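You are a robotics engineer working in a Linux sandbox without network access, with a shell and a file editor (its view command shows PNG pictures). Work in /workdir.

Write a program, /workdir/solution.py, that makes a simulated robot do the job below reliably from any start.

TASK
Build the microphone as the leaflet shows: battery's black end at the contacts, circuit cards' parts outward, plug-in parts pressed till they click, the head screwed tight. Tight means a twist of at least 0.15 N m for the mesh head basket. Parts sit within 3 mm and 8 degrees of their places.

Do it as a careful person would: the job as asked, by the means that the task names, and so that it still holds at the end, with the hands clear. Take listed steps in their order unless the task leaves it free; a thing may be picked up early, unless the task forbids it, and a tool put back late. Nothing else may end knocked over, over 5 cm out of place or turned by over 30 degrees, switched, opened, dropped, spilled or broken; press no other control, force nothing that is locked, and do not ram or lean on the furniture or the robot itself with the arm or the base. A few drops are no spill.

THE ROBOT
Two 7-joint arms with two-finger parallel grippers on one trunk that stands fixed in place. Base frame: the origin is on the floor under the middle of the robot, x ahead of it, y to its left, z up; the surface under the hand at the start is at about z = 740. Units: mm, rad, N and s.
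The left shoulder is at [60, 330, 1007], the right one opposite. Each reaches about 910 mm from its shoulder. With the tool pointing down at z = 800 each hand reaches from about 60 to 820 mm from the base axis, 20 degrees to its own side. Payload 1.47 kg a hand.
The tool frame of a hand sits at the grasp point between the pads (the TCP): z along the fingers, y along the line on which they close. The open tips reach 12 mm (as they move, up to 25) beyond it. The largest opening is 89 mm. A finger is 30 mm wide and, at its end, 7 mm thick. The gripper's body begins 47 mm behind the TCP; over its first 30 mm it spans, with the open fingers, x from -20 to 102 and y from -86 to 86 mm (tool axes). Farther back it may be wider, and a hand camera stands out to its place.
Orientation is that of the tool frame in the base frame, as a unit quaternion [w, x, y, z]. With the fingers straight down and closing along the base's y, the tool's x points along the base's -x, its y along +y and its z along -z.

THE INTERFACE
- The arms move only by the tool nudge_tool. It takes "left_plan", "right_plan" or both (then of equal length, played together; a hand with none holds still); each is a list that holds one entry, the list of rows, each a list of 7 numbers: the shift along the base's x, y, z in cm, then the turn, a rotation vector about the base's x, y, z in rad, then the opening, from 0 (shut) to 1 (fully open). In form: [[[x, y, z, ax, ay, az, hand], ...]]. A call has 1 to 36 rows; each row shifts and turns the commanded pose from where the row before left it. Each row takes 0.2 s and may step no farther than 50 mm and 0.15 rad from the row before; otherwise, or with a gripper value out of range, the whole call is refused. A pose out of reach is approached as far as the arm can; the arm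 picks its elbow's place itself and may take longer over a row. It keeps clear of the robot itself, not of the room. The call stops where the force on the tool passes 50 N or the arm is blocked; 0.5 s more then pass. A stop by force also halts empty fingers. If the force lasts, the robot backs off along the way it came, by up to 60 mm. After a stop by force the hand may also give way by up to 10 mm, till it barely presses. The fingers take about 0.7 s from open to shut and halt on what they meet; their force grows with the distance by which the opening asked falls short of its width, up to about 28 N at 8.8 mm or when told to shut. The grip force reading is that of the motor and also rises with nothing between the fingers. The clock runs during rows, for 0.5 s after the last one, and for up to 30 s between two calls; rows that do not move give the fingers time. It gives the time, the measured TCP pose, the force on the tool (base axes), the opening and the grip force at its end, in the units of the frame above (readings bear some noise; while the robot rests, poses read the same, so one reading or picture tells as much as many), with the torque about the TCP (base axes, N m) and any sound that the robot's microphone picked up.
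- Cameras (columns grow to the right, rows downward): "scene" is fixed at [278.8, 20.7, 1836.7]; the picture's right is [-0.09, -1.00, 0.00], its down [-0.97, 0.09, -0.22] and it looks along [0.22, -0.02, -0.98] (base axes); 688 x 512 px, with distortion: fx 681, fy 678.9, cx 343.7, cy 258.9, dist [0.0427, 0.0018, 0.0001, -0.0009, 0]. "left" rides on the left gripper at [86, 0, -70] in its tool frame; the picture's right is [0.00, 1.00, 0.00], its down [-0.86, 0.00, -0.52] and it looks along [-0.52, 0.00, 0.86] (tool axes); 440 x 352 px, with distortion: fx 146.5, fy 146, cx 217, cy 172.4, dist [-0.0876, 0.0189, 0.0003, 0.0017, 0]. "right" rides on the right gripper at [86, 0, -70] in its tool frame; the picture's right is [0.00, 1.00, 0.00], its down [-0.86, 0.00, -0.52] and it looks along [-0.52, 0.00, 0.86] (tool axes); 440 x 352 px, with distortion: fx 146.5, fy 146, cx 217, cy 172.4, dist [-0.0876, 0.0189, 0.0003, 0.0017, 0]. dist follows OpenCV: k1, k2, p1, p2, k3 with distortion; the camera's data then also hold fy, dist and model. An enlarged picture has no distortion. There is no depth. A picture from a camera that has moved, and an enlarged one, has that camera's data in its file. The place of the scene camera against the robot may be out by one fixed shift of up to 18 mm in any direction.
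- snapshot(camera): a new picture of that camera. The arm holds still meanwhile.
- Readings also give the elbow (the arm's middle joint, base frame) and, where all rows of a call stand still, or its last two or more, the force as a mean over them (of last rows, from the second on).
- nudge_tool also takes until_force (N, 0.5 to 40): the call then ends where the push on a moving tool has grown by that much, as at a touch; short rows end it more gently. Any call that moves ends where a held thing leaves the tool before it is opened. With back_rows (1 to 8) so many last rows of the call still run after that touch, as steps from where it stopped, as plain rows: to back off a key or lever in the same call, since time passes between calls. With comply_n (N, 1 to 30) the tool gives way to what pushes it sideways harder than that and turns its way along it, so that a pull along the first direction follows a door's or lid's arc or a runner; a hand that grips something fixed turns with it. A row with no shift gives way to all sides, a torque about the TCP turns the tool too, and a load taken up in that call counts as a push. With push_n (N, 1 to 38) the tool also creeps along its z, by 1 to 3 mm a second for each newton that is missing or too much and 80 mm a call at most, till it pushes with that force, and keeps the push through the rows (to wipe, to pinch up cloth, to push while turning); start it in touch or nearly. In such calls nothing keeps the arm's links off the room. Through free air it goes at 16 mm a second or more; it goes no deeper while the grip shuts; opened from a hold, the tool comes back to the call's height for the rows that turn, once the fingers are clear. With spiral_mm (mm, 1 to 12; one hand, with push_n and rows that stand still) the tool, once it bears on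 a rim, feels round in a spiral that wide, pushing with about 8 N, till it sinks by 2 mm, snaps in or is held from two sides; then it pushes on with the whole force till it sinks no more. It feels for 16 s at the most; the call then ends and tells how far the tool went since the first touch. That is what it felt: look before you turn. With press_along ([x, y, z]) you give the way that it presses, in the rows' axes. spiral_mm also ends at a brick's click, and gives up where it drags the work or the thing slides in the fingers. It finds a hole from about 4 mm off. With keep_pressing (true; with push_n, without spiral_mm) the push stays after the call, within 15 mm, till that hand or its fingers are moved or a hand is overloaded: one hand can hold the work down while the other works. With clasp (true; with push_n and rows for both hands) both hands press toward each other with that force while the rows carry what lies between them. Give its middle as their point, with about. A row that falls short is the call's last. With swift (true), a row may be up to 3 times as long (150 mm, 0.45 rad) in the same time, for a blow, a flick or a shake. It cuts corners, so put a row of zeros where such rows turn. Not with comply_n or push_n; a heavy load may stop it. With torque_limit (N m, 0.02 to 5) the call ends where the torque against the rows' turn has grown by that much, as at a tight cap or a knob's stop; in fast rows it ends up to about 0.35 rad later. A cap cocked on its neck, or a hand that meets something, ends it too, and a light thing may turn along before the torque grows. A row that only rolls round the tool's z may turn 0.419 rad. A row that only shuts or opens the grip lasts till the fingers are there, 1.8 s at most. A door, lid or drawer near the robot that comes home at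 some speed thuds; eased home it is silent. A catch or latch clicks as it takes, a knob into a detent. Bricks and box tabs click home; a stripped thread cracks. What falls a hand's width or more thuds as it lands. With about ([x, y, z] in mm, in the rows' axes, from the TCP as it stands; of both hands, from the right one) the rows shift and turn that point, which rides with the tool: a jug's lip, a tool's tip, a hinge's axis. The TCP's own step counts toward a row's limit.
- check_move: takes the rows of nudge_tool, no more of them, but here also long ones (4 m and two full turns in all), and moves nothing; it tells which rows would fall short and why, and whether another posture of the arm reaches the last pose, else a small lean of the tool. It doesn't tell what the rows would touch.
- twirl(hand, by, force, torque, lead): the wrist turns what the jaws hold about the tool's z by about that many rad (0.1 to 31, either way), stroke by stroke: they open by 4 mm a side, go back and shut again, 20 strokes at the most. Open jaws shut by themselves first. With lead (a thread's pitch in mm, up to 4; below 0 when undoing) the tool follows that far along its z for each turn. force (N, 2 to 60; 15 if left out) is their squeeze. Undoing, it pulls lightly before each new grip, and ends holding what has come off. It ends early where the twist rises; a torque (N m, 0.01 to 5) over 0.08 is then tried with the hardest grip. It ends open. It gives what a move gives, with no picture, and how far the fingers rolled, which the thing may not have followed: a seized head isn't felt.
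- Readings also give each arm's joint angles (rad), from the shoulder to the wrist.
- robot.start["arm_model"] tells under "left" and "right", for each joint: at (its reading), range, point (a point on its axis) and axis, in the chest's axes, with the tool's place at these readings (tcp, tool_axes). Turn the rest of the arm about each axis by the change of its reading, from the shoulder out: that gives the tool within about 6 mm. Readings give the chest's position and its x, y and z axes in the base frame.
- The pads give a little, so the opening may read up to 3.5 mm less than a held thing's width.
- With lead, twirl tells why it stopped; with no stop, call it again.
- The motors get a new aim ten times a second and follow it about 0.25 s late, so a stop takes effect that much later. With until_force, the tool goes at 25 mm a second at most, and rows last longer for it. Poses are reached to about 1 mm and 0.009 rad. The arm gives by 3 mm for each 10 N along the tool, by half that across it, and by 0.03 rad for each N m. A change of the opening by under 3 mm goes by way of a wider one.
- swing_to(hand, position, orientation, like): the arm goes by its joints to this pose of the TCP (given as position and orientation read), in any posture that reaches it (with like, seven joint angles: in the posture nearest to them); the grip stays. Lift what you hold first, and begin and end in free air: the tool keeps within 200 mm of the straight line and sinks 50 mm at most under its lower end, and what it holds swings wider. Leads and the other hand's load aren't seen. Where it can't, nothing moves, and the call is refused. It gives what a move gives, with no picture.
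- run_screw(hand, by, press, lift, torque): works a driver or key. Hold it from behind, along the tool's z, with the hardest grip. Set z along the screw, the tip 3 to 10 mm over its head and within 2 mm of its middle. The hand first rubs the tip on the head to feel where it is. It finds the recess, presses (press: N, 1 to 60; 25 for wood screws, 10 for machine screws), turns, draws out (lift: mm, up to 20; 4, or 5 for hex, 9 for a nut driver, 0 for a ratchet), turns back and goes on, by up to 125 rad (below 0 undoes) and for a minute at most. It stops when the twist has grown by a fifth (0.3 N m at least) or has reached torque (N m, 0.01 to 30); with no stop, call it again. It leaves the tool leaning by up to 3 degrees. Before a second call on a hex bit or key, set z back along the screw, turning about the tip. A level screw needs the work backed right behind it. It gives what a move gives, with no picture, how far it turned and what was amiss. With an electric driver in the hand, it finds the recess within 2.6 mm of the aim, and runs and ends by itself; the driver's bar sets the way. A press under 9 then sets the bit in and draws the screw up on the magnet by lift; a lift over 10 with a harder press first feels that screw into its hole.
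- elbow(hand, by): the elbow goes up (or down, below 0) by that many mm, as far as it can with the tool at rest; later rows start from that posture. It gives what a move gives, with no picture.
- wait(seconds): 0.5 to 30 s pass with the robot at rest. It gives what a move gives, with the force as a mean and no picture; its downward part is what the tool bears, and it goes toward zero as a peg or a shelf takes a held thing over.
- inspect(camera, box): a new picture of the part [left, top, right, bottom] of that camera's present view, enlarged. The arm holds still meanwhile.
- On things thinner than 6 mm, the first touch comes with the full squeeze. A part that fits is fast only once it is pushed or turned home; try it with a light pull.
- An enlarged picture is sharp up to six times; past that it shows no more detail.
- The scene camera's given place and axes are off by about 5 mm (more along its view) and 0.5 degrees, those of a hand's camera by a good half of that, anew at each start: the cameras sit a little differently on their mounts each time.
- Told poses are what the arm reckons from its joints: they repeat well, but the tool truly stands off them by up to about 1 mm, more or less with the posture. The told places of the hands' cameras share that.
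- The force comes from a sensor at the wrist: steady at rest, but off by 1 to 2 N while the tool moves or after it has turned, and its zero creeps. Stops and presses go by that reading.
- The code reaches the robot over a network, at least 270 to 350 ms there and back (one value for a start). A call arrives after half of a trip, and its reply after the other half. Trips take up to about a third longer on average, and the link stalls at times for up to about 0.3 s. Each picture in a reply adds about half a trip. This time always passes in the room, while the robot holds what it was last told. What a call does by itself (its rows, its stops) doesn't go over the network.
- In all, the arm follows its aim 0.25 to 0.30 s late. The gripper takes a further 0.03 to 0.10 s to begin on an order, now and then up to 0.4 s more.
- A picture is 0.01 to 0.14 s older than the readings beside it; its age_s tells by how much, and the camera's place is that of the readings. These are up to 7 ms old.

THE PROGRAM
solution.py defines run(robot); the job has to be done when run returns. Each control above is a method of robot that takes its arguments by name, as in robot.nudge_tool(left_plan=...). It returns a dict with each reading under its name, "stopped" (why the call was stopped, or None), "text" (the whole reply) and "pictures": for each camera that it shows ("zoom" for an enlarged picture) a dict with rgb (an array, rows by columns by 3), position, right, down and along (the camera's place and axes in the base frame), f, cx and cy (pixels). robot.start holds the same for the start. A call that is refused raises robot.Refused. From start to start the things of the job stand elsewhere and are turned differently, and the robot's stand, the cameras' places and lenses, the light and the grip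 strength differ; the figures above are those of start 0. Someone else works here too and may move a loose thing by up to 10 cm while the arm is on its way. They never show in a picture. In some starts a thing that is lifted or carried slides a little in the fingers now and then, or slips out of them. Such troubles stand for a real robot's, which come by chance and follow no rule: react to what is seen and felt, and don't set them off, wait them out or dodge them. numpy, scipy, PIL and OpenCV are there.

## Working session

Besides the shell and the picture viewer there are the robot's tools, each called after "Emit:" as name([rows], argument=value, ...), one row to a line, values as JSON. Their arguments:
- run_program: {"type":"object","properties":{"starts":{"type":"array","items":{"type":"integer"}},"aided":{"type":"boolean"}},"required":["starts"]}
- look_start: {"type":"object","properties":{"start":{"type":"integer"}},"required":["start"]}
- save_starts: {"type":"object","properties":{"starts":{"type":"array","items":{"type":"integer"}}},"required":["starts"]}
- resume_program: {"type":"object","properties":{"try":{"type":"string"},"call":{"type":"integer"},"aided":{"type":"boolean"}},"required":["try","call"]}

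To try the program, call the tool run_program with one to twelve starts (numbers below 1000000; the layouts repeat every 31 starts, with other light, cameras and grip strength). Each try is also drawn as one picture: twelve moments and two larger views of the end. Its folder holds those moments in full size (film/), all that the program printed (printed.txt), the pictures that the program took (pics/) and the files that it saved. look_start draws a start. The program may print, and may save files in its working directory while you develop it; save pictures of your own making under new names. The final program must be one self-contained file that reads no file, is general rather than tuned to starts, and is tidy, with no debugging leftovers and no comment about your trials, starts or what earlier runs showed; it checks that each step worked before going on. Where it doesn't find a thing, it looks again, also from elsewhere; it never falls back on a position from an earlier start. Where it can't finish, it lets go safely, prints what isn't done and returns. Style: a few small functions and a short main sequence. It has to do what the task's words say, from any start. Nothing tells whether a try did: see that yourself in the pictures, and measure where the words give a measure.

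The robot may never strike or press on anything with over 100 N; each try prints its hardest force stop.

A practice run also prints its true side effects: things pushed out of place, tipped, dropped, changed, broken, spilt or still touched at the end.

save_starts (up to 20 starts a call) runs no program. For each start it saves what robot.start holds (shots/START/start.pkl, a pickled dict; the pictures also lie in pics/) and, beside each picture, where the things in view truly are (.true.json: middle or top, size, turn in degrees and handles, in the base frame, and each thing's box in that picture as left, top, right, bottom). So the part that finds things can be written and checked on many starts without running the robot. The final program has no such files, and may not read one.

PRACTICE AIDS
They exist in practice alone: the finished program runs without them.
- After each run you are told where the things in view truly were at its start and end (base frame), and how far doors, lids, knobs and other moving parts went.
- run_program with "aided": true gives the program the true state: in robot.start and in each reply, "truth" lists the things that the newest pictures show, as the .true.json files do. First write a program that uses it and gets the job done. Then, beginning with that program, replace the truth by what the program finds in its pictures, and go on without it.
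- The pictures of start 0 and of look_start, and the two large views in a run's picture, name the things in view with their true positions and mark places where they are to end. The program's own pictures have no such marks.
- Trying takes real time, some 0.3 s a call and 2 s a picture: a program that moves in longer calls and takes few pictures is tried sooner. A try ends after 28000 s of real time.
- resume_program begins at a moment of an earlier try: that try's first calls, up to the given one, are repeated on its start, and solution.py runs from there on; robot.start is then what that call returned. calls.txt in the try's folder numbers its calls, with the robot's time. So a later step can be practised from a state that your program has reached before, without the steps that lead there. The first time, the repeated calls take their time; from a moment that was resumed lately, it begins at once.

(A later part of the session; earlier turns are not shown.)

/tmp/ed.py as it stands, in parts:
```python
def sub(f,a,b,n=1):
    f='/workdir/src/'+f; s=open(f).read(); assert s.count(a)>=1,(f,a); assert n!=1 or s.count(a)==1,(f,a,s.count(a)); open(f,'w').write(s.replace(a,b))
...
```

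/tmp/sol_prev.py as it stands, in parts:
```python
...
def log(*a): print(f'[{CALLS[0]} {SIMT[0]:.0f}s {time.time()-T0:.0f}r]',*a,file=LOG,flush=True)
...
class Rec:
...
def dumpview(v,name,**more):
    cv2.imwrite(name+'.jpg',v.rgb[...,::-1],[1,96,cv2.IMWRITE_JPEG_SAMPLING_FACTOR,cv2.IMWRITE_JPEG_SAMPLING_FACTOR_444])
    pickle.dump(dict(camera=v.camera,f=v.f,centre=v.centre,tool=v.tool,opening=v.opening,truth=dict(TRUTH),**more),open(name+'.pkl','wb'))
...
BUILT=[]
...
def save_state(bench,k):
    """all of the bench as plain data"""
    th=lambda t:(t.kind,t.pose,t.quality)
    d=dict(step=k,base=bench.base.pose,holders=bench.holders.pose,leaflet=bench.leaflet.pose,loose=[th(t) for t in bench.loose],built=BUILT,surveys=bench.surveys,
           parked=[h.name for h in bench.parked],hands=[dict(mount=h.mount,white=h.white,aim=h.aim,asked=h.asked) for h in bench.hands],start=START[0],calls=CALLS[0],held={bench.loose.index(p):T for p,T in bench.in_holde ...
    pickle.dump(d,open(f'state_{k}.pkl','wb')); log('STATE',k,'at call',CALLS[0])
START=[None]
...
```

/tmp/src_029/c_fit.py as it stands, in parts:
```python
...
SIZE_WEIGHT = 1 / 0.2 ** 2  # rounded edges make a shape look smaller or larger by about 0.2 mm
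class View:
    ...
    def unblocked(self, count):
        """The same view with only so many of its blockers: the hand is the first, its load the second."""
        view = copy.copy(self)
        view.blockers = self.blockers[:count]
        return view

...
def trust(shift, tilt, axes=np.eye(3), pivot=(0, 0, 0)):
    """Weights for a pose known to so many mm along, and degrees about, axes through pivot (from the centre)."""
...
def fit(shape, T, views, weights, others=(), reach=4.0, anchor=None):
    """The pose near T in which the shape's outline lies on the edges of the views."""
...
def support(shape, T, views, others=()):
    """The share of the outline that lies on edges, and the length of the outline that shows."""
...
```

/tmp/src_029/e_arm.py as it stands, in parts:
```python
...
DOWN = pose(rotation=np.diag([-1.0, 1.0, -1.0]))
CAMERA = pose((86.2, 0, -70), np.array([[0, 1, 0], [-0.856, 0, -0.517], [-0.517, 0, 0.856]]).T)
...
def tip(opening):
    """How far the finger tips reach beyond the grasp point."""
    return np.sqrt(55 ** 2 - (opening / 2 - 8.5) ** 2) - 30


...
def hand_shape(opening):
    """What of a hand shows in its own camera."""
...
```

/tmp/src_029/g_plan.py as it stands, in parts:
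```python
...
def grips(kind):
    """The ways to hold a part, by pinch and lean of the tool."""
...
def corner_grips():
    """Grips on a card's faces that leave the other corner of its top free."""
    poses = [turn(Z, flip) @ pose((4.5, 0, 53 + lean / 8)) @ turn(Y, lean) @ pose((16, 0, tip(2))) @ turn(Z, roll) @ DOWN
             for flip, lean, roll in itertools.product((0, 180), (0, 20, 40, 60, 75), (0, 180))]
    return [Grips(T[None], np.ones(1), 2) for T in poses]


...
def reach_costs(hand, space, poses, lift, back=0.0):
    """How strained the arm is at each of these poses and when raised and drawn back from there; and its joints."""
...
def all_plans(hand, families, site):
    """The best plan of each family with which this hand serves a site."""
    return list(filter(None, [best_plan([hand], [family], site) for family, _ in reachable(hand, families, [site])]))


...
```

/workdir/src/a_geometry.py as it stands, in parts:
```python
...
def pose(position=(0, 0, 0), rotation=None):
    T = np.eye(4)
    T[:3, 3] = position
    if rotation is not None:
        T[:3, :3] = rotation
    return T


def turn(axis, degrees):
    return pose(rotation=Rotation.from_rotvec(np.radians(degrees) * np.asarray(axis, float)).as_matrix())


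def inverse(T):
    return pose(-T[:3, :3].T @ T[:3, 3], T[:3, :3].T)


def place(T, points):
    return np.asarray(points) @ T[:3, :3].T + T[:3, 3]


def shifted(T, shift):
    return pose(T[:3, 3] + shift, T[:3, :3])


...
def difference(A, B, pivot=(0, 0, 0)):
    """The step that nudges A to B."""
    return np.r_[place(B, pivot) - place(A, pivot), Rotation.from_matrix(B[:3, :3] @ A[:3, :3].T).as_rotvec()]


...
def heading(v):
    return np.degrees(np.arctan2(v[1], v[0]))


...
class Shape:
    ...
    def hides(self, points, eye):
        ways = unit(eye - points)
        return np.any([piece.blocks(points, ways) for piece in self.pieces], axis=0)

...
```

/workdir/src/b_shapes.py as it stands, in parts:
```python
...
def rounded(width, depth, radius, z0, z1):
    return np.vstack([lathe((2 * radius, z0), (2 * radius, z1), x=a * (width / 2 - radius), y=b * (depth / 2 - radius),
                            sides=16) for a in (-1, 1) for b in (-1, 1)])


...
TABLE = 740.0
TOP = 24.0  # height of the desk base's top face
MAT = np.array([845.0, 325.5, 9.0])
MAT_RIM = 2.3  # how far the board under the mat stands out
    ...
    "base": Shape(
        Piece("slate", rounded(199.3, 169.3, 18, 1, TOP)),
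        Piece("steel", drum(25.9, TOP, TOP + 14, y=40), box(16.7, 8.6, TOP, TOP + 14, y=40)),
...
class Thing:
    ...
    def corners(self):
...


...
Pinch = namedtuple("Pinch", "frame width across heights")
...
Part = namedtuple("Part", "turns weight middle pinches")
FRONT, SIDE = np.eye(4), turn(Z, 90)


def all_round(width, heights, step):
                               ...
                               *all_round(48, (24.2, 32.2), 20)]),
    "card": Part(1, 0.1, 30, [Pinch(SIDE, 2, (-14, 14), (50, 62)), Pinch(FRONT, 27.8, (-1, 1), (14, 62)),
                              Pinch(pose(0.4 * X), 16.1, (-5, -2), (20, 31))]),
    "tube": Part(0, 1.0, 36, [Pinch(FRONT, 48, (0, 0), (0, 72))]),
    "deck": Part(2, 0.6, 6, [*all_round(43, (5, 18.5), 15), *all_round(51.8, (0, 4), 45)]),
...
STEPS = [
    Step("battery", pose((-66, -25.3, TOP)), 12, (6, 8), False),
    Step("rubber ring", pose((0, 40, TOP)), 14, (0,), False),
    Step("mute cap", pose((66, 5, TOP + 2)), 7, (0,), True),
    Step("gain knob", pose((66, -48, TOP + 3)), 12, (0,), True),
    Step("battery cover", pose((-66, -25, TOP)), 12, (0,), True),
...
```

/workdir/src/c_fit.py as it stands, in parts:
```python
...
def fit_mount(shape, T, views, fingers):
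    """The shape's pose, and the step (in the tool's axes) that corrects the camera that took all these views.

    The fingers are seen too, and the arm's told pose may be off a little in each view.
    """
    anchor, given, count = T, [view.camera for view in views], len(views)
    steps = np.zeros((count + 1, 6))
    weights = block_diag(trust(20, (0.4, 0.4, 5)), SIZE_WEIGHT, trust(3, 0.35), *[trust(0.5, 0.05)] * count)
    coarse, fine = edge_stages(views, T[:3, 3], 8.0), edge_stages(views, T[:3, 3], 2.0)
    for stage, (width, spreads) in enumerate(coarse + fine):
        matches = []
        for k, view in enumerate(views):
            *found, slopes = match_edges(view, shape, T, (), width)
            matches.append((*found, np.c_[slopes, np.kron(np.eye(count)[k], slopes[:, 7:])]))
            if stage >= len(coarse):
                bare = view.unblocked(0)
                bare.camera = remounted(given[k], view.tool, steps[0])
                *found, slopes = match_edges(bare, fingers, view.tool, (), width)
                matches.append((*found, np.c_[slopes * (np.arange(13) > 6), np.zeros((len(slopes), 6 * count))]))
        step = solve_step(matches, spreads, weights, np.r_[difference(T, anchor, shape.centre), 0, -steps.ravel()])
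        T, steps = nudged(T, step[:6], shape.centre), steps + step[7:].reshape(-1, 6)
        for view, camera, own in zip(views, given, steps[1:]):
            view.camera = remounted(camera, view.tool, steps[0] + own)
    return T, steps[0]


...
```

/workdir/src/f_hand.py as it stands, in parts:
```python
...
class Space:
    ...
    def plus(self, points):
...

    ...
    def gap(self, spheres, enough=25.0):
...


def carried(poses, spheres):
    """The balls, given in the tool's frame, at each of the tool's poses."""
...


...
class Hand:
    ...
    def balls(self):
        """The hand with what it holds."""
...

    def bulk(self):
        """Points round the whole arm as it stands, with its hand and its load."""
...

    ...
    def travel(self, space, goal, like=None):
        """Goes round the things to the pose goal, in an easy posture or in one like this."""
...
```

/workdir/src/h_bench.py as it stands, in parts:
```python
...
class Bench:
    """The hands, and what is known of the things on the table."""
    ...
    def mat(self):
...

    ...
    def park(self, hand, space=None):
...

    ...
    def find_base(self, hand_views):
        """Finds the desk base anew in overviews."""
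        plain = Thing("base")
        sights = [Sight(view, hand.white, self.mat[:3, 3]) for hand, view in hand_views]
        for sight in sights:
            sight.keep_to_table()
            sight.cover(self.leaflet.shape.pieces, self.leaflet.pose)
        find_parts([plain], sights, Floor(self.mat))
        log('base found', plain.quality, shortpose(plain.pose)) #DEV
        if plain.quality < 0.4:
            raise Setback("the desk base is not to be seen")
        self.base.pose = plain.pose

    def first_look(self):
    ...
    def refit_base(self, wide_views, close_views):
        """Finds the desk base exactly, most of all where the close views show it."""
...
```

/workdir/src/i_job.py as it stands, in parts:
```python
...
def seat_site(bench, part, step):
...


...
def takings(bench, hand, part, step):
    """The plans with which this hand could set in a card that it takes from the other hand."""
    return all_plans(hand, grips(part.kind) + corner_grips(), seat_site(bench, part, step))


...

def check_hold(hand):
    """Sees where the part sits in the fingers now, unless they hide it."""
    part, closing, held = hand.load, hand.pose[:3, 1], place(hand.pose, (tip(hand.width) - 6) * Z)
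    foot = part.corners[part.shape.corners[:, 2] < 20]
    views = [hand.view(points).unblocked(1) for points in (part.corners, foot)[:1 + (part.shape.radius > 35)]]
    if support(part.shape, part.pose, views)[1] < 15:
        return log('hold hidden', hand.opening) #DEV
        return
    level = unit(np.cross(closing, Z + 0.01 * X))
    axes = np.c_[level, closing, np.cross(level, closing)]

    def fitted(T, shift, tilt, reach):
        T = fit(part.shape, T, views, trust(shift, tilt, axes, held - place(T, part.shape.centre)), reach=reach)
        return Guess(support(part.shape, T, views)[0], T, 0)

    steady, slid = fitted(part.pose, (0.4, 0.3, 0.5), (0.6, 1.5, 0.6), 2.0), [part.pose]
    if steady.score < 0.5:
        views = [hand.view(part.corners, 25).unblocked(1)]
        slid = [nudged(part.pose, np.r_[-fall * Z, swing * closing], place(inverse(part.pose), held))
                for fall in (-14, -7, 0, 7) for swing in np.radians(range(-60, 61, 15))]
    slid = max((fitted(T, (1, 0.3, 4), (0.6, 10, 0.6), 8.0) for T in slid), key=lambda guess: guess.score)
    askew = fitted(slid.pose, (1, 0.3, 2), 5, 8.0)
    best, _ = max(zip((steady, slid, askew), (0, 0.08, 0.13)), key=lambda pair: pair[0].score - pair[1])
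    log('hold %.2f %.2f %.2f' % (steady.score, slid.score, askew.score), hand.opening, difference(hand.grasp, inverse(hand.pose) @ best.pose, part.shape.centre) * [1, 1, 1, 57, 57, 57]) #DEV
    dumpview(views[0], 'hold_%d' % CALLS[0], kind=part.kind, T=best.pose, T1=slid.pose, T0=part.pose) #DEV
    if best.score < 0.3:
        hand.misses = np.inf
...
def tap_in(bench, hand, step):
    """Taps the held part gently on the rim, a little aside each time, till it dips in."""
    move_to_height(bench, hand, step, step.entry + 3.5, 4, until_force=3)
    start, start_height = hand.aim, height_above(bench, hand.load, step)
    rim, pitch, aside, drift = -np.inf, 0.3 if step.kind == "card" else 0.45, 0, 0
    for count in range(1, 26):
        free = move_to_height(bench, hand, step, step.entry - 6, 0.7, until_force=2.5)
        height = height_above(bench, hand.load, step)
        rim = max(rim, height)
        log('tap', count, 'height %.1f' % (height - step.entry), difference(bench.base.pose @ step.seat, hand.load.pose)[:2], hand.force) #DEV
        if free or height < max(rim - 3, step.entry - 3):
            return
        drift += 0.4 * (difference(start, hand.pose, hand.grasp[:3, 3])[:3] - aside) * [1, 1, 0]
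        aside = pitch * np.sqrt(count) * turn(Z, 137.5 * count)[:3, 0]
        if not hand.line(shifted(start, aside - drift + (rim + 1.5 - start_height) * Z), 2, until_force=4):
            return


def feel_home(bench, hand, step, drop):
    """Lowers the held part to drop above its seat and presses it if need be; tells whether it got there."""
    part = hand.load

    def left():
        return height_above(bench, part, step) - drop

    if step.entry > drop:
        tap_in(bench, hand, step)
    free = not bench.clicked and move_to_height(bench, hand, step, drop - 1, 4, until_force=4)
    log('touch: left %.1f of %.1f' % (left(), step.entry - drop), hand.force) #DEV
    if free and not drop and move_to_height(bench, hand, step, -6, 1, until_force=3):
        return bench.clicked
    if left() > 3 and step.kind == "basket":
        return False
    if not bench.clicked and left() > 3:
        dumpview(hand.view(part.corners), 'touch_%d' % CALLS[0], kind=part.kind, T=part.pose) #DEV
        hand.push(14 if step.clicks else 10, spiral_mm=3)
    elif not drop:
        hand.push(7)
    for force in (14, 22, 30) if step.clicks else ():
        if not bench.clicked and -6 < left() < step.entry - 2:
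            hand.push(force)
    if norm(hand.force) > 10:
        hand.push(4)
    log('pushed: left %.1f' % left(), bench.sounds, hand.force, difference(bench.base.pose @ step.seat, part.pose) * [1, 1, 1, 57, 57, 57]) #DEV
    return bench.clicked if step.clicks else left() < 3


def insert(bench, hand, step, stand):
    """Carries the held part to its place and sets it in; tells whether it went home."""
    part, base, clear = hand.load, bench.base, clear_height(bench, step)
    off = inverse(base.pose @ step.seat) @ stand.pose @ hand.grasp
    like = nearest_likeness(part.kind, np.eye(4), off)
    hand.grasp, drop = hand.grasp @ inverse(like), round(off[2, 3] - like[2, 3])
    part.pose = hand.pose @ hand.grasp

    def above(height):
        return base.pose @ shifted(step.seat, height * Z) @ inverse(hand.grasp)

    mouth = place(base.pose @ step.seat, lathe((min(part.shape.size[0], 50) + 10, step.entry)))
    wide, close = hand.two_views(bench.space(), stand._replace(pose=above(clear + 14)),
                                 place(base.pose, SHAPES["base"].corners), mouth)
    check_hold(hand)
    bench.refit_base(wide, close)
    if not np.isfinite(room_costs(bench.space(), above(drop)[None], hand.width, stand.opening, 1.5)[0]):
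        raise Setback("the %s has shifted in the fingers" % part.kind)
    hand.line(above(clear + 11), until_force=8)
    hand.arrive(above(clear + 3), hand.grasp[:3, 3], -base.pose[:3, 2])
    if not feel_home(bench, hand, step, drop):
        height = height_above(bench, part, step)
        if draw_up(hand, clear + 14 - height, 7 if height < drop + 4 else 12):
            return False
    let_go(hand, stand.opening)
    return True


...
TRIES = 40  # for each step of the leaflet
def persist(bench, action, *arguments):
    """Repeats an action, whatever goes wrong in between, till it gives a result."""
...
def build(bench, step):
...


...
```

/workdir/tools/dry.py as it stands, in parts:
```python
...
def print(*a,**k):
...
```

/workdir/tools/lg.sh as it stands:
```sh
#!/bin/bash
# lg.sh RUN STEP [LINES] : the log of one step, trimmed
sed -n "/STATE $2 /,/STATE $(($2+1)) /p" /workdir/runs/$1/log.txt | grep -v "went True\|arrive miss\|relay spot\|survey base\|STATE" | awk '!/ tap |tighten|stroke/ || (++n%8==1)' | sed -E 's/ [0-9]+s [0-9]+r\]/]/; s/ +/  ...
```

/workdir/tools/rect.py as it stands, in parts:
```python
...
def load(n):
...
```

View /workdir/shots/24/pics/000_scene.png

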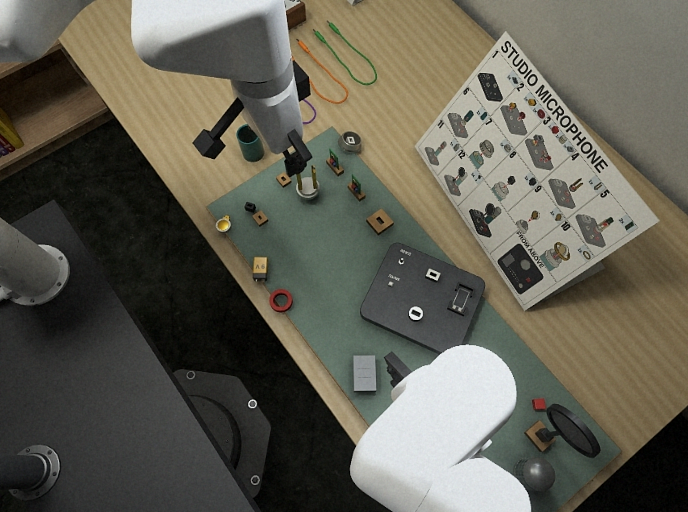

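```bash
cd /workdir; cat tools/reexam.py | head -30; ls runs/029_start18 | grep "calib\|over_"; ls runs/030_start24/pics | head -120 | tr '\n' ' '; cat runs/030_start24/pics/$(ls runs/030_start24/pics | grep zoom.json | head -1); sed -n 30,75p runs/030_start24/calls.txt | cut -c1-120
```

```text
__name__='x'
import sys; args=sys.argv[1:]; sys.argv=['x']
exec(open('/workdir/tools/det.py').read())
# reexam.py RUN/exam_N... : examine again from the dumped views
b=Bench(FakeRobot(0)); L=log; ims=[]
for a in args:
    vs=[loadview(f'runs/{a}_{k}') for k in (0,1) if os.path.exists(f'runs/{a}_{k}.pkl')]; d=vs[0].d; t0=time.time()
    b.base.pose=d['base']; b.holders.pose=d['mat']; b.in_holders={}; b.hands[0].white=d['white']
    b.leaflet.pose=[T for k,T in d['things'] if k=='leaflet'][0]
    part=Thing(d['kind'],d['T0']); b.loose=[Thing(k,T) for k,T in d['things'] if k in PARTS and k!='base']+[part]
    TRUTH.clear(); TRUTH.update(d['truth']); out=[]; log=lambda *x:out.append(x)
    try: b.examine(b.hands[0],part,vs)
    except Setback as e: print(a,e,*out[0][1:5]); continue
    ch=difference(d['T'],nearest_likeness(part.kind,part.pose,d['T']),part.shape.centre)
    print(a,*out[0][1:5],'vs live %.1f mm %.0f deg'%(norm(ch[:3]),57*norm(ch[3:])),offtruth(part),'mat',difference(d['mat'],b.mat)[:2].round(1),'%.0fs'%(time.time()-t0),flush=True)
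    ims.append(cv2.resize(overlay(vs[-1],[(part.shape,part.pose),(SHAPES['mat'],b.mat)],2,None,.65),(640,512),interpolation=cv2.INTER_AREA))
ims=ims[:6]
while len(ims)%3: ims.append(ims[0]*0)
cv2.imwrite('view/a.png',np.vstack([np.hstack(ims[i:i+3]) for i in range(0,len(ims),3)])[...,::-1])
calib_39.jpg
calib_39.pkl
calib_41.jpg
calib_41.pkl
calib_43.jpg
calib_43.pkl
calib_46.jpg
calib_46.pkl
calib_48.jpg
calib_48.pkl
calib_50.jpg
calib_50.pkl
over_left_1034.jpg
over_left_1034.pkl
over_left_1219.jpg
over_left_1219.pkl
over_left_1454.jpg
over_left_1454.pkl
over_left_1506.jpg
over_left_1506.pkl
over_left_1566.jpg
over_left_1566.pkl
over_left_1642.jpg
over_left_1642.pkl
over_left_1697.jpg
over_left_1697.pkl
over_left_176.jpg
over_left_176.pkl
over_left_19.jpg
over_left_19.pkl
over_left_294.jpg
over_left_294.pkl
over_left_347.jpg
over_left_347.pkl
over_left_404.jpg
over_left_404.pkl
over_left_628.jpg
over_left_628.pkl
over_left_70.jpg
over_left_70.pkl
over_left_754.jpg
over_left_754.pkl
over_left_861.jpg
over_left_861.pkl
over_right_1051.jpg
over_right_1051.pkl
over_right_1236.jpg
over_right_1236.pkl
over_right_1467.jpg
over_right_1467.pkl
over_right_1523.jpg
over_right_1523.pkl
over_right_1583.jpg
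over_right_1583.pkl
over_right_1659.jpg
over_right_1659.pkl
over_right_1710.jpg
over_right_1710.pkl
over_right_193.jpg
over_right_193.pkl
over_right_307.jpg
over_right_307.pkl
over_right_36.jpg
over_right_36.pkl
over_right_364.jpg
over_right_364.pkl
over_right_421.jpg
over_right_421.pkl
over_right_645.jpg
over_right_645.pkl
over_right_767.jpg
over_right_767.pkl
over_right_87.jpg
over_right_87.pkl
over_right_878.jpg
over_right_878.pkl
000_left.json 000_left.png 000_right.json 000_right.png 000_scene.json 000_scene.png 004_zoom.json 004_zoom.png 005_zoom.json 005_zoom.png 006_zoom.json 006_zoom.png 007_zoom.json 007_zoom.png 008_zoom.json 008_zoom.png 009_zoom.json 009_zoom.png 010_zoom.json 010_zoom.png 011_zoom.json 011_zoom.png 012_zoom.json 012_zoom.png 014_zoom.json 014_zoom.png 015_zoom.json 015_zoom.png 016_zoom.json 016_zoom.png 017_zoom.json 017_zoom.png 018_zoom.json 018_zoom.png 019_zoom.json 019_zoom.png 020_zoom.json 020_zoom.png 021_zoom.json 021_zoom.png 022_zoom.json 022_zoom.png 024_zoom.json 024_zoom.png 025_zoom.json 025_zoom.png 026_zoom.json 026_zoom.png 027_zoom.json 027_zoom.png 028_zoom.json 028_zoom.png 029_zoom.json 029_zoom.png 030_zoom.json 030_zoom.png 031_zoom.json 031_zoom.png 032_zoom.json 032_zoom.png 034_zoom.json 034_zoom.png 035_zoom.json 035_zoom.png 036_zoom.json 036_zoom.png 037_zoom.json 037_zoom.png 038_zoom.json 038_zoom.png 039_zoom.json 039_zoom.png 040_zoom.json 040_zoom.png 045_zoom.json 045_zoom.png 048_zoom.json 048_zoom.png 051_zoom.json 051_zoom.png 056_zoom.json 056_zoom.png 059_zoom.json 059_zoom.png 062_zoom.json 062_zoom.png 068_zoom.json 068_zoom.png 069_zoom.json 069_zoom.png 070_zoom.json 070_zoom.png 071_zoom.json 071_zoom.png 072_zoom.json 072_zoom.png 073_zoom.json 073_zoom.png 074_zoom.json 074_zoom.png 075_zoom.json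 075_zoom.png 076_zoom.json 076_zoom.png 077_zoom.json 077_zoom.png 079_zoom.json 079_zoom.png 080_zoom.json 080_zoom.png 081_zoom.json 081_zoom.png 082_zoom.json 082_zoom.png 083_zoom.json 083_zoom.png 084_zoom.json 084_zoom.png 085_zoom.json 085_zoom.png {"position": [525.5, 239.9, 1290.4], "right": [-0.0016, -1.0, -0.0014], "down": [-0.9606, 0.0012, 0.2781], "along": [-0.2781, 0.0018, -0.9606], "f": 131.5, "cx": 219.0, "cy": 171.7, "age_s": 0.041}30 25.1 s inspect
31 25.6 s inspect
32 26.2 s inspect
33 26.8 s inspect
34 27.4 s inspect
35 28.0 s inspect
36 28.6 s inspect
37 43.7 s nudge_tool
38 49.0 s nudge_tool
39 49.4 s inspect
40 55.6 s nudge_tool
41 56.0 s inspect
42 61.5 s nudge_tool
43 61.8 s inspect
44 67.9 s nudge_tool
45 74.1 s nudge_tool
46 74.5 s inspect
47 80.3 s nudge_tool
48 80.6 s inspect
49 87.0 s nudge_tool
50 87.4 s inspect
51 92.5 s nudge_tool
52 96.8 s nudge_tool
53 100.6 s nudge_tool
54 101.0 s inspect
55 101.6 s inspect
56 102.2 s inspect
57 102.8 s inspect
58 103.3 s inspect
59 103.9 s inspect
60 104.5 s inspect
61 105.0 s inspect
62 105.6 s inspect
63 106.2 s inspect
64 106.8 s inspect
65 107.3 s inspect
66 107.9 s inspect
67 108.5 s inspect
68 109.1 s inspect
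69 109.7 s inspect
70 110.3 s inspect
71 111.0 s inspect
72 111.6 s inspect
73 112.2 s inspect
74 112.7 s inspect
75 113.3 s inspect
```

```bash
cd /workdir; cp -r src /tmp/src_030; cat /tmp/ed.py; python3 - <<'E'
exec(open('/tmp/ed.py').read())
sub('c_fit','trust(20, (0.4, 0.4, 5)), SIZE_WEIGHT','trust((20, 20, 1), (0.4, 0.4, 5)), SIZE_WEIGHT') if False else None
E
```

```text
def sub(f,a,b,n=1):
    f='/workdir/src/'+f; s=open(f).read(); assert s.count(a)>=1,(f,a); assert n!=1 or s.count(a)==1,(f,a,s.count(a)); open(f,'w').write(s.replace(a,b))
def between(f,a,b,new):
    f='/workdir/src/'+f; s=open(f).read(); i=s.index(a); j=s.index(b,i) if b else len(s); open(f,'w').write(s[:i]+new+s[j:])
```

```bash
cd /workdir; python3 - <<'E'
exec(open('/tmp/ed.py').read())
sub('c_fit.py','trust(20, (0.4, 0.4, 5)), SIZE_WEIGHT','trust((20, 20, 0.8), (0.4, 0.4, 5)), SIZE_WEIGHT')
sub('h_bench.py','''        self.base.pose = plain.pose
''','''        self.base.pose = shifted(plain.pose, (self.mat[2, 3] - plain.corners[:, 2].min()) * Z)
''') if False else None
sub('h_bench.py','''        self.base.pose = plain.pose
''','''        self.base.pose = shifted(plain.pose, (self.mat[2, 3] - FOOT - plain.pose[2, 3]) * Z)
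''')
sub('b_shapes.py','''TOP = 24.0  # height of the desk base's top face
''','''FOOT, TOP = 1.0, 24.0  # heights of the desk base's bottom and top faces
''')
sub('b_shapes.py','rounded(199.3, 169.3, 18, 1, TOP)','rounded(199.3, 169.3, 18, FOOT, TOP)')
sub('i_job.py','''    """The plans with which this hand could set in a card that it takes from the other hand."""
    return all_plans(hand, grips(part.kind) + corner_grips(), seat_site(bench, part, step))
''','''    """The plans with which this hand could set in a card that it takes, by the board, from the other hand."""
    on_board = [family for family in grips(part.kind) if family.width != CARD_PARTS.width]
    return all_plans(hand, on_board + corner_grips(), seat_site(bench, part, step))
''')
sub('b_shapes.py','''    "card": Part(1, 0.1, 30, [Pinch(SIDE, 2, (-14, 14), (50, 62)), Pinch(FRONT, 27.8, (-1, 1), (14, 62)),
                              Pinch(pose(0.4 * X), 16.1, (-5, -2), (20, 31))]),
''','''    "card": Part(1, 0.1, 30, [CARD_FACES, Pinch(FRONT, 27.8, (-1, 1), (14, 62)), CARD_PARTS]),
''')
sub('b_shapes.py','''FRONT, SIDE = np.eye(4), turn(Z, 90)
''','''FRONT, SIDE = np.eye(4), turn(Z, 90)
CARD_FACES, CARD_PARTS = Pinch(SIDE, 2, (-14, 14), (50, 62)), Pinch(pose(0.4 * X), 16.1, (-5, -2), (20, 31))
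''')
sub('g_plan.py','''pose((16, 0, tip(2)))''','''pose((16, 0, tip(CARD_FACES.width)))''') if False else None
sub('i_job.py','''def check_hold(hand):
    """Sees where the part sits in the fingers now, unless they hide it."""
''','''def look_across(bench, hand):
    """The other hand's view of the held card's face over the frame, if it can get one; the frame fixes its place."""
    other, card, base, space = hand.other, hand.load, bench.base, bench.space().plus(hand.bulk())
    foot, holder, tools, costs = card.pose[:3, 3], hand_shape(round(hand.opening)), [], []
    for face, askew, rise, distance in itertools.product((90, -90), (-55, -30, 0, 30, 55), (12, 28), (190, 290, 420)):
        toward = turn(Z, heading(card.pose[:3, 0]) + face + askew)
        eye = foot - distance * (toward @ turn(Y, rise))[:3, 0]
        hidden = holder.hides(place(hand.grasp, card.shape.points[::9]), place(inverse(hand.pose), eye)).mean()
        for swing, lean, roll in itertools.product((-40, 0, 40), (20, 45, 70), range(0, 360, 90)):
            T = turn(Z, swing) @ toward @ turn(Y, -lean) @ turn(Z, roll) @ DOWN
            T = shifted(T, eye - place(T, CAMERA[:3, 3]))
            right, down, along = place(inverse(T @ CAMERA), foot)
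            if abs(right) < 0.9 * along and -0.7 * along < down < 0:
                tools.append(T)
                costs.append((askew / 45) ** 2 + (distance / 300) ** 2 + 6 * hidden)
    reach, joints = reach_costs(other, space, np.array(tools), 20)
    costs = np.where(space.gap(carried(tools, other.balls()), 35) > 30, costs + reach, np.inf)
    log('across', len(tools), np.isfinite(costs).sum(), costs.min(), place(inverse(card.pose) @ tools[costs.argmin()], CAMERA[:3, 3])) #DEV
    if not np.isfinite(costs.min()):
        return []
    bench.parked.discard(other)
    other.travel(bench.space(), tools[costs.argmin()], joints[costs.argmin()])
    view = other.view(np.vstack([card.corners, card.corners - 75 * Z]))
    bench.park(other)
    view.blockers = [(holder, hand.pose)]
    others = [(card.shape, card.pose), *bench.others(base)]
    seen = fit(base.shape, base.pose, [view], trust(2.5, 0.3), others, 4.0)
    log('   frame across', difference(base.pose, seen, 130 * Z) * [1, 1, 1, 57, 57, 57], support(base.shape, seen, [view], others)) #DEV
    view.camera = base.pose @ inverse(seen) @ view.camera
    dumpview(view, 'across_%d' % CALLS[0], kind='card', T=card.pose, base=base.pose, built=BUILT[:]) #DEV
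    return [view]


def check_hold(hand, across=()):
    """Sees where the part sits in the fingers now, unless they hide it; across are views by the other hand."""
''')
sub('i_job.py','''    views = [hand.view(points).unblocked(1) for points in (part.corners, foot)[:1 + (part.shape.radius > 35)]]
''','''    views = [*across, *[hand.view(points).unblocked(1) for points in (part.corners, foot)[:1 + (part.shape.radius > 35)]]]
''')
sub('i_job.py','''        views = [hand.view(part.corners, 25).unblocked(1)]
''','''        views = [*across, hand.view(part.corners, 25).unblocked(1)]
''')
sub('i_job.py','''    bench.refit_base(wide, close)
''','''    bench.refit_base(wide, close)
    if step.kind == "card" and hand.width == CARD_FACES.width:
        check_hold(hand, look_across(bench, hand))
''')
sub('i_job.py','''    rim, pitch, aside, drift = -np.inf, 0.3 if step.kind == "card" else 0.45, 0, 0
''','''    rim, pitch, aside, drift = -np.inf, (0.55, 0.2, 0) if step.kind == "card" else 0.45, 0, 0
''')
sub('i_job.py','''        aside = pitch * np.sqrt(count) * turn(Z, 137.5 * count)[:3, 0]
''','''        aside = bench.base.pose[:3, :3] @ (np.sqrt(count) * turn(Z, 137.5 * count)[:3, 0] * pitch)
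''')
sub('i_job.py','''    if left() > 3 and step.kind == "basket":
        return False
''','''    if left() > 3 and step.kind in ("card", "basket"):
        return left() + drop < step.drops[-1] + 3
''')
sub('i_job.py',"""    log('tap', count, 'height %.1f' % (height - step.entry), difference(bench.base.pose @ step.seat, hand.load.pose)[:2], hand.force) #DEV""",
"""    log('tap', count, 'height %.1f' % (height - step.entry), (inverse(bench.base.pose @ step.seat) @ hand.load.pose)[:2, 3], hand.force) #DEV""")
E
cat > dev/exp3.py <<'E'
def run(robot):
    robot=Rec(robot); done=0; bench=None
    try:
        START[0]={k:v for k,v in robot.start.items() if k!='truth'}; bench=Bench(robot)
        persist(bench,prepare)
        for k in ONLY:
            save_state(bench,k); build(bench,STEPS[k]); done=k+1
    except Exception as e: log(traceback.format_exc()[-1500:]); print('FAILED',repr(e)[:200])
    print('done',done,'calls',CALLS[0],'sim',SIMT[0],'real',round(time.time()-T0),'cpu',round(time.process_time()))
ONLY=(5,6,7); TRIES=8
E
./build.sh dev/exp3.py
```

```text
(no output)
```

Emit:
run_program(starts=[21,24], aided=true)

```text
start 21: the program ran to its end; ended at 374 s after 202 calls; force stops 0; side effects: none; picture: runs/032_start21/film.png
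truly, at the start (base frame, mm): microphone desk base middle [650.0, -110.0, 768.0], turned -90.0 degrees; rubber damping ring middle [593.0, 84.0, 756.0], turned -39.0 degrees; preamp circuit card middle [731.0, 150.0, 780.0], turned -90.0 degrees; preamp circuit card middle [731.0, 225.0, 780.0], turned -90.0 degrees; microphone body tube middle [698.0, 337.0, 780.0], turned 128.0 degrees; brass trim ring middle [635.0, -295.0, 765.0], turned -90.0 degrees; nine volt battery middle [458.0, 132.0, 756.0], turned 64.0 degrees; microphone frame middle [790.0, -190.0, 805.0], turned -177.0 degrees; capsule deck middle [801.0, 8.0, 757.0], turned 173.0 degrees; capsule saddle middle [604.0, 347.0, 753.0], turned -5.0 degrees; microphone capsule middle [571.0, 149.0, 754.0], turned 75.0 degrees; mesh head basket middle [529.0, -377.0, 785.0], turned 91.0 degrees; battery cover middle [500.0, -214.0, 760.0], turned 159.0 degrees; gain knob middle [608.0, -352.0, 758.0], turned -49.0 degrees; mute button cap middle [650.0, -240.0, 756.0], turned -141.0 degrees; pop filter middle [695.0, -430.0, 850.0], turned -90.0 degrees
truly, at the end (base frame, mm): microphone desk base middle [650.0, -110.0, 768.0], turned -90.0 degrees; rubber damping ring middle [593.0, 84.0, 756.0], turned -39.0 degrees; preamp circuit card middle [682.0, -110.0, 844.0], turned -90.0 degrees; preamp circuit card middle [697.0, -110.0, 844.0], turned 91.0 degrees; microphone body tube middle [698.0, 337.0, 780.0], turned 129.0 degrees; brass trim ring middle [635.0, -295.0, 765.0], turned -90.0 degrees; nine volt battery middle [458.0, 132.0, 756.0], turned 64.0 degrees; microphone frame middle [690.0, -110.0, 831.0], turned -90.0 degrees; capsule deck middle [801.0, 8.0, 757.0], turned 173.0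 degrees; capsule saddle middle [604.0, 347.0, 753.0], turned -5.0 degrees; microphone capsule middle [571.0, 149.0, 754.0], turned 75.0 degrees; mesh head basket middle [529.0, -377.0, 785.0], turned 91.0 degrees; battery cover middle [500.0, -214.0, 760.0], turned 159.0 degrees; gain knob middle [608.0, -352.0, 758.0], turned -49.0 degrees; mute button cap middle [650.0, -240.0, 756.0], turned -141.0 degrees; pop filter middle [695.0, -430.0, 850.0], turned -90.0 degrees
done 8 calls 202 sim 372.0 real 536 cpu 89

start 24: the program ran to its end; ended at 661 s after 353 calls; force stops 0; side effects: none; picture: runs/032_start24/film.png
truly, at the start (base frame, mm): microphone desk base middle [630.0, -171.0, 768.0], turned 117.0 degrees; rubber damping ring middle [411.0, -8.0, 756.0], turned -116.0 degrees; preamp circuit card middle [669.0, 93.0, 780.0], turned -90.0 degrees; preamp circuit card middle [669.0, 168.0, 780.0], turned -90.0 degrees; microphone body tube middle [557.0, 310.0, 776.0], turned -40.0 degrees; brass trim ring middle [572.0, -352.0, 765.0], turned -90.0 degrees; nine volt battery middle [415.0, 68.0, 758.0], turned 142.0 degrees; microphone frame middle [591.0, 150.0, 805.0], turned -33.0 degrees; capsule deck middle [736.0, 196.0, 758.0], turned 65.0 degrees; capsule saddle middle [474.0, 191.0, 761.0], turned 123.0 degrees; microphone capsule middle [413.0, 197.0, 754.0], turned -54.0 degrees; mesh head basket middle [574.0, -520.0, 785.0], turned -6.0 degrees; battery cover middle [453.0, -217.0, 760.0], turned -37.0 degrees; gain knob middle [434.0, -426.0, 758.0], turned -16.0 degrees; mute button cap middle [669.0, -447.0, 756.0], turned 146.0 degrees; pop filter middle [632.0, -487.0, 850.0], turned -90.0 degrees
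truly, at the end (base frame, mm): microphone desk base middle [630.0, -171.0, 768.0], turned 117.0 degrees; rubber damping ring middle [411.0, -8.0, 756.0], turned -116.0 degrees; preamp circuit card middle [587.0, -193.0, 844.0], turned 117.0 degrees; preamp circuit card middle [601.0, -186.0, 844.0], turned 118.0 degrees; microphone body tube middle [557.0, 310.0, 776.0], turned -40.0 degrees; brass trim ring middle [572.0, -352.0, 765.0], turned -90.0 degrees; nine volt battery middle [415.0, 68.0, 758.0], turned 142.0 degrees; microphone frame middle [594.0, -190.0, 831.0], turned -63.0 degrees; capsule deck middle [736.0, 196.0, 758.0], turned 65.0 degrees; capsule saddle middle [474.0, 191.0, 761.0], turned 123.0 degrees; microphone capsule middle [413.0, 197.0, 754.0], turned -54.0 degrees; mesh head basket middle [574.0, -520.0, 785.0], turned -6.0 degrees; battery cover middle [453.0, -217.0, 760.0], turned -37.0 degrees; gain knob middle [434.0, -426.0, 758.0], turned -16.0 degrees; mute button cap middle [669.0, -447.0, 756.0], turned 146.0 degrees; pop filter middle [632.0, -487.0, 850.0], turned -90.0 degrees
no free way for the left hand
no free way for the left hand
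no free way for the left hand
the fingers did not close on the card
the card slipped out of the fingers
the card does not sit in its place
FAILED Setback('giving up')
done 7 calls 353 sim 660.4 real 958 cpu 211
```

```bash
cd /workdir; grep -h "calib\|base found" runs/032_start2[14]/log.txt | cut -c1-140; for s in 6 7; do tools/lg.sh 032_start21 $s 30; done
```

```text
[36 8s 54r] base found 0.8243296928979207 (647.5,-108.1,747.7) yaw -89.7 z(-0.002,-0.005,1.00)
[43 64s 82r] calib left holders 4 (630.3,-110.6,749.4) yaw -90.1 z(0.002,-0.002,1.00) [-2.81  1.9   1.74  0.12 -0.12 -0.06]
[50 89s 105r] calib right base 4 (649.8,-110.3,748.8) yaw -90.0 z(0.000,-0.000,1.00) [ 1.48 -0.75  2.   -0.25  0.04  0.21]
[36 8s 56r] base found 0.8422304499776545 (632.4,-166.7,741.2) yaw 117.3 z(0.002,-0.011,1.00)
[43 63s 84r] calib left holders 4 (567.4,-167.3,748.8) yaw -90.1 z(0.003,-0.001,1.00) [-3.37  1.57 -1.45 -0.3  -0.01 -0.16]
[50 89s 108r] calib right base 4 (630.7,-170.4,748.9) yaw 116.9 z(-0.001,-0.005,1.00) [ 2.18  2.59 -5.44  0.07 -0.29  0.21]
[119] ===== card left 1.9 27.8 [ 0. 0.04 53.94] lean 30 slope 32 47.8
[125] examine card ['1207/0.41', '1207/0.41'] 1 sup 0.81 (734.0,149.2,748.4) yaw -90.1 z(-0.014,-0.005,1.00) [-2.02 0. -1.02 0.24 1.18 0.09]
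[130] at part [-0.12 0.28 -0.63] [0.1 0. 0.4]
[134] hold 0.90 0.90 0.90 27.9 [ 0.69 0.16 0.39 -0.07 1.52 -0.15]
[141] hold 0.88 0.88 0.89 27.9 [-0.04 0.01 -0.03 0.11 -0.01 -0.22]
[141] refit base [0.66 0.74] [ 0.61 0.03 0.39 0.12 0.01 -0.16] [-0.25 -0.2 -0.09] (650.5,-111.2,748.2) yaw -90.1 z(-0.001,0.001,1.00)
[145]  {'until_force': 2.5} {'stopped': 'row 10 (left hand): touch
[145] tap 1 height -0.2 [ 0.69 -1.24] [0. 0. 0.7]
[147]  {'until_force': 2.5} {'stopped': 'row 10 (left hand): touch
[148]  {'until_force': 4} {'stopped': 'row 11 (left hand): touch
[148] touch: left 7.2 of 44.0 [-1.1 0.2 -1.4]
[152] SEAT card [0.85 0.77 0.66 0.63 0.6 0.49 0.45 0.32 0.34 0.32 0.24 0.21] [-0.46 -0.12 1.02 0.71 -0.1 0.1 ] TRUE off [-1.02 -0. 0.7 ] yaw -0 tilt 0 foot 65
[153] SEATED card TRUE off [-1.02 -0. 0.7 ] yaw -0 tilt 0 foot 65
[153] ===== card left 5.9 2 [19.54 0. 50.03] lean 20 slope 20 22
[158] examine card ['1505/0.52', '1505/0.52'] 1 sup 0.83 (735.7,223.9,749.3) yaw -90.4 z(-0.040,-0.005,1.00) [-1.41 -0.22 -0.29 0.26 -0.28 -0.25]
[161] at part [-0.13 -0.32 -0.02] [ 0. 0.2 -0.3]
[165] hold 0.88 0.90 0.88 2.1 [ 0.22 0.25 0.14 -0.28 0.32 0.06]
[165] ===== hand over ['2.0 slope 21', '2.0 slope 40']
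[170] hand over [-0.3 0.13 0.36 -0. 0. -0. ] (0.6592422187497666, 197.06746804841782)
[172] at part [ 0.43 -0.89 -0.5 ] [ 0.1 0.3 -0.1]
[177] hold 0.70 0.76 0.77 2.1 [-0.04 0.08 -0.02 0.31 -0.04 -0. ]
[184] hold 0.73 0.76 0.77 2.1 [ 0.28 -0.04 0.09 -0.06 0.36 0. ]
[184] refit base [0.66 0.75] [ 0.55 0.75 0.81 -0.11 -0.05 -0.07] [-0.46 0.1 -0.27] (650.2,-110.1,748.9) yaw -90.0 z(-0.002,0.002,1.00)
[184] across 510 149 0.9055219227857307 [ -0.06 185.95 39.01]
[187] frame across [-0.31 -0.85 -0.63 0.07 0.1 -0.14] (0.705625069622998, 1253.8507736326324)
[188] hold 0.70 0.83 0.83 2.1 [ 0.38 -0.01 2.67 -0.04 -3.27 0.06]
[194]  {'until_force': 2.5} {'stopped': 'row 9 (right hand): touch
[194] tap 1 height 0.1 [ 0.13 -0.39] [0.1 0. 0.6]
[197] touch: left -1.1 of 32.0 [ 0. 0.1 -0.1]
[197] pushed: left -1.1 [] [ 0. 0.1 -0.1] [-0.04 0.02 32.93 -0.32 0.03 0.03]
[201] SEAT card [0.67 0.35 0.29 0.22 0.27 0.13 0.17 0.15 0.14 0.13 0.12 0.16] [ 0.94 -0.05 -0.17 0.17 -1.35 0.95] TRUE off [ 0.02 -0. 0.7 ] yaw 1 tilt 0 foot 65
[202] SEATED card TRUE off [ 0.02 -0. 0.7 ] yaw 1 tilt 0 foot 65
```

```bash
cd /workdir; for s in 5 6 7; do W=200 tools/lg.sh 032_start24 $s 60; done
```

```text
[87] ===== frame right 1.3 36.5 [ 0. -3.37 59.42] lean 15 slope 15 56.5
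[93] examine frame ['6620/0.67', '6620/0.67'] 6 sup 0.60 (591.7,150.2,749.0) yaw 146.4 z(0.002,-0.006,1.00) [ 0.79 1.18 -0.23 0.57 0.4 -0.52]
[96] at part [-0.02 0.13 0.31] [-0.3 0. -0.5]
[101] hold 0.67 0.68 0.69 36.8 [ 0.19 0.09 -0.42 0.12 -0.3 0.12]
[109] hold 0.68 0.69 0.69 36.8 [ 0.14 -0.04 -0.15 -0.06 0.03 -0.08]
[109] refit base [0.61 0.85] [ 0.2 -1.76 -0.64 -0.18 0.18 -0.04] [-0.37 -0.48 -0.03] (630.6,-172.6,748.2) yaw 116.8 z(0.002,-0.002,1.00)
[116] tap 1 height -7.1 [ 0.58 -0.53] [-0.1 0. -1.2]
[117]  {'until_force': 4} {'stopped': 'row 2 (right hand): touch
[117] touch: left 2.3 of 12.0 [-0.3 0.1 0.1]
[118]  {'push_n': 7.0, 'press_along': [0, 0, -1]} {'heard': 'snap'}
[118] push 7 {} [-4.8 0.1 6.3]
[118] pushed: left 1.0 ['snap'] [-4.8 0.1 6.3] [-0.5 1.01 1.04 0.19 -0.01 0.26]
[121] SEATED frame TRUE off [-0.36 -0.84 1. ] yaw 0 tilt 0 foot 27
[121] ===== card right 1.3 2 [-5.85 0. 54.99] lean 30 slope 30 22
[126] examine card ['1007/0.33', '1007/0.33'] 1 sup 0.79 (672.9,94.8,749.2) yaw -90.4 z(-0.034,-0.005,1.00) [-0.74 -0.42 0.1 0.32 0.06 -0.19]
[131] at part [0.46 0.82 1.13] [0. 0.1 0.3]
[135] hold 0.80 0.81 0.81 2.1 [-0.16 0.16 0.05 0.26 -0.24 0.15]
[143] hold 0.78 0.84 0.84 2.1 [-0.04 0.09 -0.01 -0.11 -0.09 0.15]
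[143] refit base [0.59 0.62] [ 0.25 2.71 0.41 0.18 -0.21 0.19] [0.64 0.35 0.13] (631.4,-169.5,748.8) yaw 117.1 z(-0.002,-0.006,1.00)
[143] across 510 78 1.704085672399363 [ 0.15 185.69 40.22]
[143] SETBACK no free way for the left hand
[151] hold 0.79 0.83 0.83 2.1 [-0.04 -0.03 -0. -0.03 -0.1 0.03]
[151] refit base [0.62 0.61] [-0.79 0.1 -0.07 0.03 0.02 -0.07] [ 0.79 -0.07 -0.32] (631.4,-169.5,748.4) yaw 117.1 z(-0.002,-0.007,1.00)
[151] across 510 81 1.6296482034580562 [ 0.09 185.66 40.39]
[151] SETBACK no free way for the left hand
[159] hold 0.79 0.83 0.84 2.1 [ 0.03 -0.04 -0. 0.02 -0.01 0.09]
[159] refit base [0.64 0.71] [-0.05 -0.17 0.66 0.01 -0.01 -0.13] [ 0.66 -0.24 -0.25] (632.0,-169.9,748.8) yaw 117.1 z(-0.003,-0.007,1.00)
[159] across 510 80 1.5970328925987651 [ 0.14 185.43 41.41]
[159] SETBACK no free way for the left hand
[160] ===== put away card
[163]  {'until_force': 4} {'stopped': 'row 5 (right hand): touch
[202] survey battery 0.60 (BAD e5 t1) rubber ring 0.76 mute cap 0.84 gain knob 0.57 battery cover 0.75 card 0.62 tube 0.53 deck 0.47 saddle 0.70 capsule 0.64 basket 0.22 (BAD e7 t1)
[202] ===== card left 1.5 2 [-5.85 0. 54.99] lean 30 slope 30 22
[208] examine card ['839/0.39', '839/0.39'] 1 sup 0.77 (672.9,168.1,748.7) yaw -90.1 z(-0.039,-0.007,1.00) [-0.91 -0.89 -0.37 0.41 -0.2 -0.04]
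[212] at part [ 1.16 -0.17 0.1 ] [ 0.2 -0.1 0.3]
[216] hold hidden 2.1
[223] hold hidden 2.1
[223] refit base [0.69 0.74] [-2.19 -1.87 -0.15 -0.47 0.15 0.23] [-0.03 -0.05 -0.23] (629.8,-171.8,748.4) yaw 117.2 z(-0.001,0.001,1.00)
[223] across 510 160 1.8501904024248947 [-92.74 160.96 39.91]
[226] frame across [ 0.52 -0.7 1.52 0.23 0.1 -0.05] (0.7175416811497778, 1250.739517048644)
[227] hold 0.65 0.65 0.68 2.1 [-0.28 -0. 0.08 -0.18 -0.26 0.31]
[233] tap 1 height -5.9 [ 0.09 -0.21] [0. 0.1 0.1]
[234] touch: left -1.4 of 44.0 [-0.1 -0.1 -0.1]
[234] pushed: left -1.4 [] [-0.1 -0.1 -0.1] [-0.51 0.53 20.63 -0.12 0.2 -0.2 ]
[238] SEAT card [0.75 0.71 0.66 0.54 0.5 0.55 0.51 0.47 0.45 0.37 0.33 0.26] [ 0.19 0. -0.44 -0.65 0.13 -0.14] TRUE off [ 0.43 -0.01 0.7 ] yaw 1 tilt 0 foot 65
[239] SEATED card TRUE off [ 0.43 -0.01 0.7 ] yaw 1 tilt 0 foot 65
[239] ===== card right 11.6 16.1 [ 0.4 -4.48 17.48] lean 75 slope 14 36.1
[245] examine card ['2885/0.43', '2885/0.43'] 6 sup 0.60 (552.0,-4.0,748.7) yaw -1.7 z(0.030,0.999,0.04) [-0.61 1.43 -0.26 1.39 -0.03 -0.38]
[247] at part [-0.12 0.24 -0.28] [0.2 0.2 0.1]
[250] SETBACK the fingers did not close on the card
[250] ===== card left 12.2 16.1 [ 0.4 -8.41 19.1 ] lean 60 slope 28 36.1
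[256] examine card ['3813/0.57', '3813/0.57'] 6 sup 0.74 (554.6,-5.2,749.6) yaw -1.8 z(0.031,1.000,0.01) [ 2.63 -1.03 -0.03 -1.74 -0.59 -0.08]
[259] at part [ 0.83 -0.63 0.52] [ 0.1 0. -0.1]
[263] hold 0.66 0.74 0.74 16.1 [-0.34 -0.12 -0.03 0.17 0.29 0.04]
[264]  {} {'stopped': 'row 5 (left hand): the held thing left the tool
[264] SETBACK the card slipped out of the fingers
[294] survey battery 0.66 rubber ring 0.80 mute cap 0.64 gain knob 0.76 battery cover 1.00 card 0.79 tube 0.41 deck 0.50 saddle 0.69 capsule 0.66 basket 0.45 (BAD e4 t1)
[294] ===== card left 4.9 27.8 [ 0. -4. 29.] lean 90 slope 3 47.8
[300] examine card ['2650/0.53', '2650/0.53'] 5 sup 0.88 (517.4,37.0,755.4) yaw 2.9 z(0.050,-0.999,0.00) [-1.03 0.19 0.23 -0.43 0.76 -0.03]
[304] at part [-0.25 -0.23 -0.1 ] [ 0. -0.1 -0.2]
[308] hold 0.89 0.89 0.95 28.1 [ 0.04 -0.01 -0.05 0.3 -0.14 -0.2 ]
[308] ===== hand over ['27.8 slope 90', '2.0 slope 15']
[312] hand over [ 0.61 0.32 -0.25 -0. 0. -0.02] (0.6553845230305586, 136.0501077742278)
[315] at part [0.74 0.58 1.01] [0.1 0. 0.1]
[320] hold 0.69 0.64 0.65 2.1 [-0.33 0.23 0.03 0.11 -0.52 -0.05]
[327] hold 0.67 0.67 0.67 2.1 [-0.32 0.11 0.01 -0.05 -0.49 0.11]
[327] refit base [0.59 0.65] [ 0.23 1.88 0.25 0.41 0.22 -0.39] [ 0.03 -0.34 -0.41] (629.9,-169.3,748.3) yaw 116.9 z(0.004,-0.006,1.00)
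[327] across 510 117 1.7112399901926425 [ -0.22 -168.37 88.05]
[330] frame across [-1.43 -1.27 0.42 -0.41 -0.1 0.46] (0.6969610259503232, 1466.351160533814)
[332] hold 0.45 0.53 0.54 2.1 [-0.77 0.07 0.55 -0.19 0.33 0.02]
[337] tap 1 height -6.8 [ 0.08 -0.1 ] [ 0.2 0. -0.1]
[338] touch: left -0.7 of 44.0 [-0.5 0.1 0.1]
[338] pushed: left -0.7 [] [-0.5 0.1 0.1] [ 0.15 -1.06 21.29 -0.34 0.06 -0.42]
[342] SEAT card [0.53 0.51 0.59 0.58 0.5 0.46 0.44 0.38 0.36 0.35 0.42 0.47] [-0.68 -0.35 12.88 -0.02 -0.41 -0.56] TRUE off [-1.14 -0.67 0.7 ] yaw 0 tilt 179 foot 65
[348] SEAT card [0.44 0.42 0.28 0.32 0.31 0.27 0.27 0.19 0.22 0.2 0.21 0.2 ] [-0.18 -0.49 -0.75 -0.54 -0.7 -0.35] TRUE off [-1.14 -0.67 0.7 ] yaw 0 tilt 179 foot 65
[348] SETBACK the card does not sit in its place
[348] ===== card right 2.3 2 [ 7.8 -0. 60.73] lean 30 slope 30 22
[353] examine card ['46/0.02', '98/0.05'] 14 sup 0.53 (604.9,-194.9,774.2) yaw -61.9 z(-0.171,-0.091,0.98) [ 9.34 -7.03 -53.17 4.94 -9.55 1.69]
[353] Traceback (most recent call last):
 File "solution.py", line 2583, in run
 save_state(bench,k); build(bench,STEPS[k]); done=k+1
 ~~~~~^^^^^^^^^^^^^^^^
 File "solution.py", line 2477, in build
 part = persist(bench, advance, step)
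 File "solution.py", line 2452, in persist
 raise Setback("giving up")
<run_path>.Setback: giving up
```

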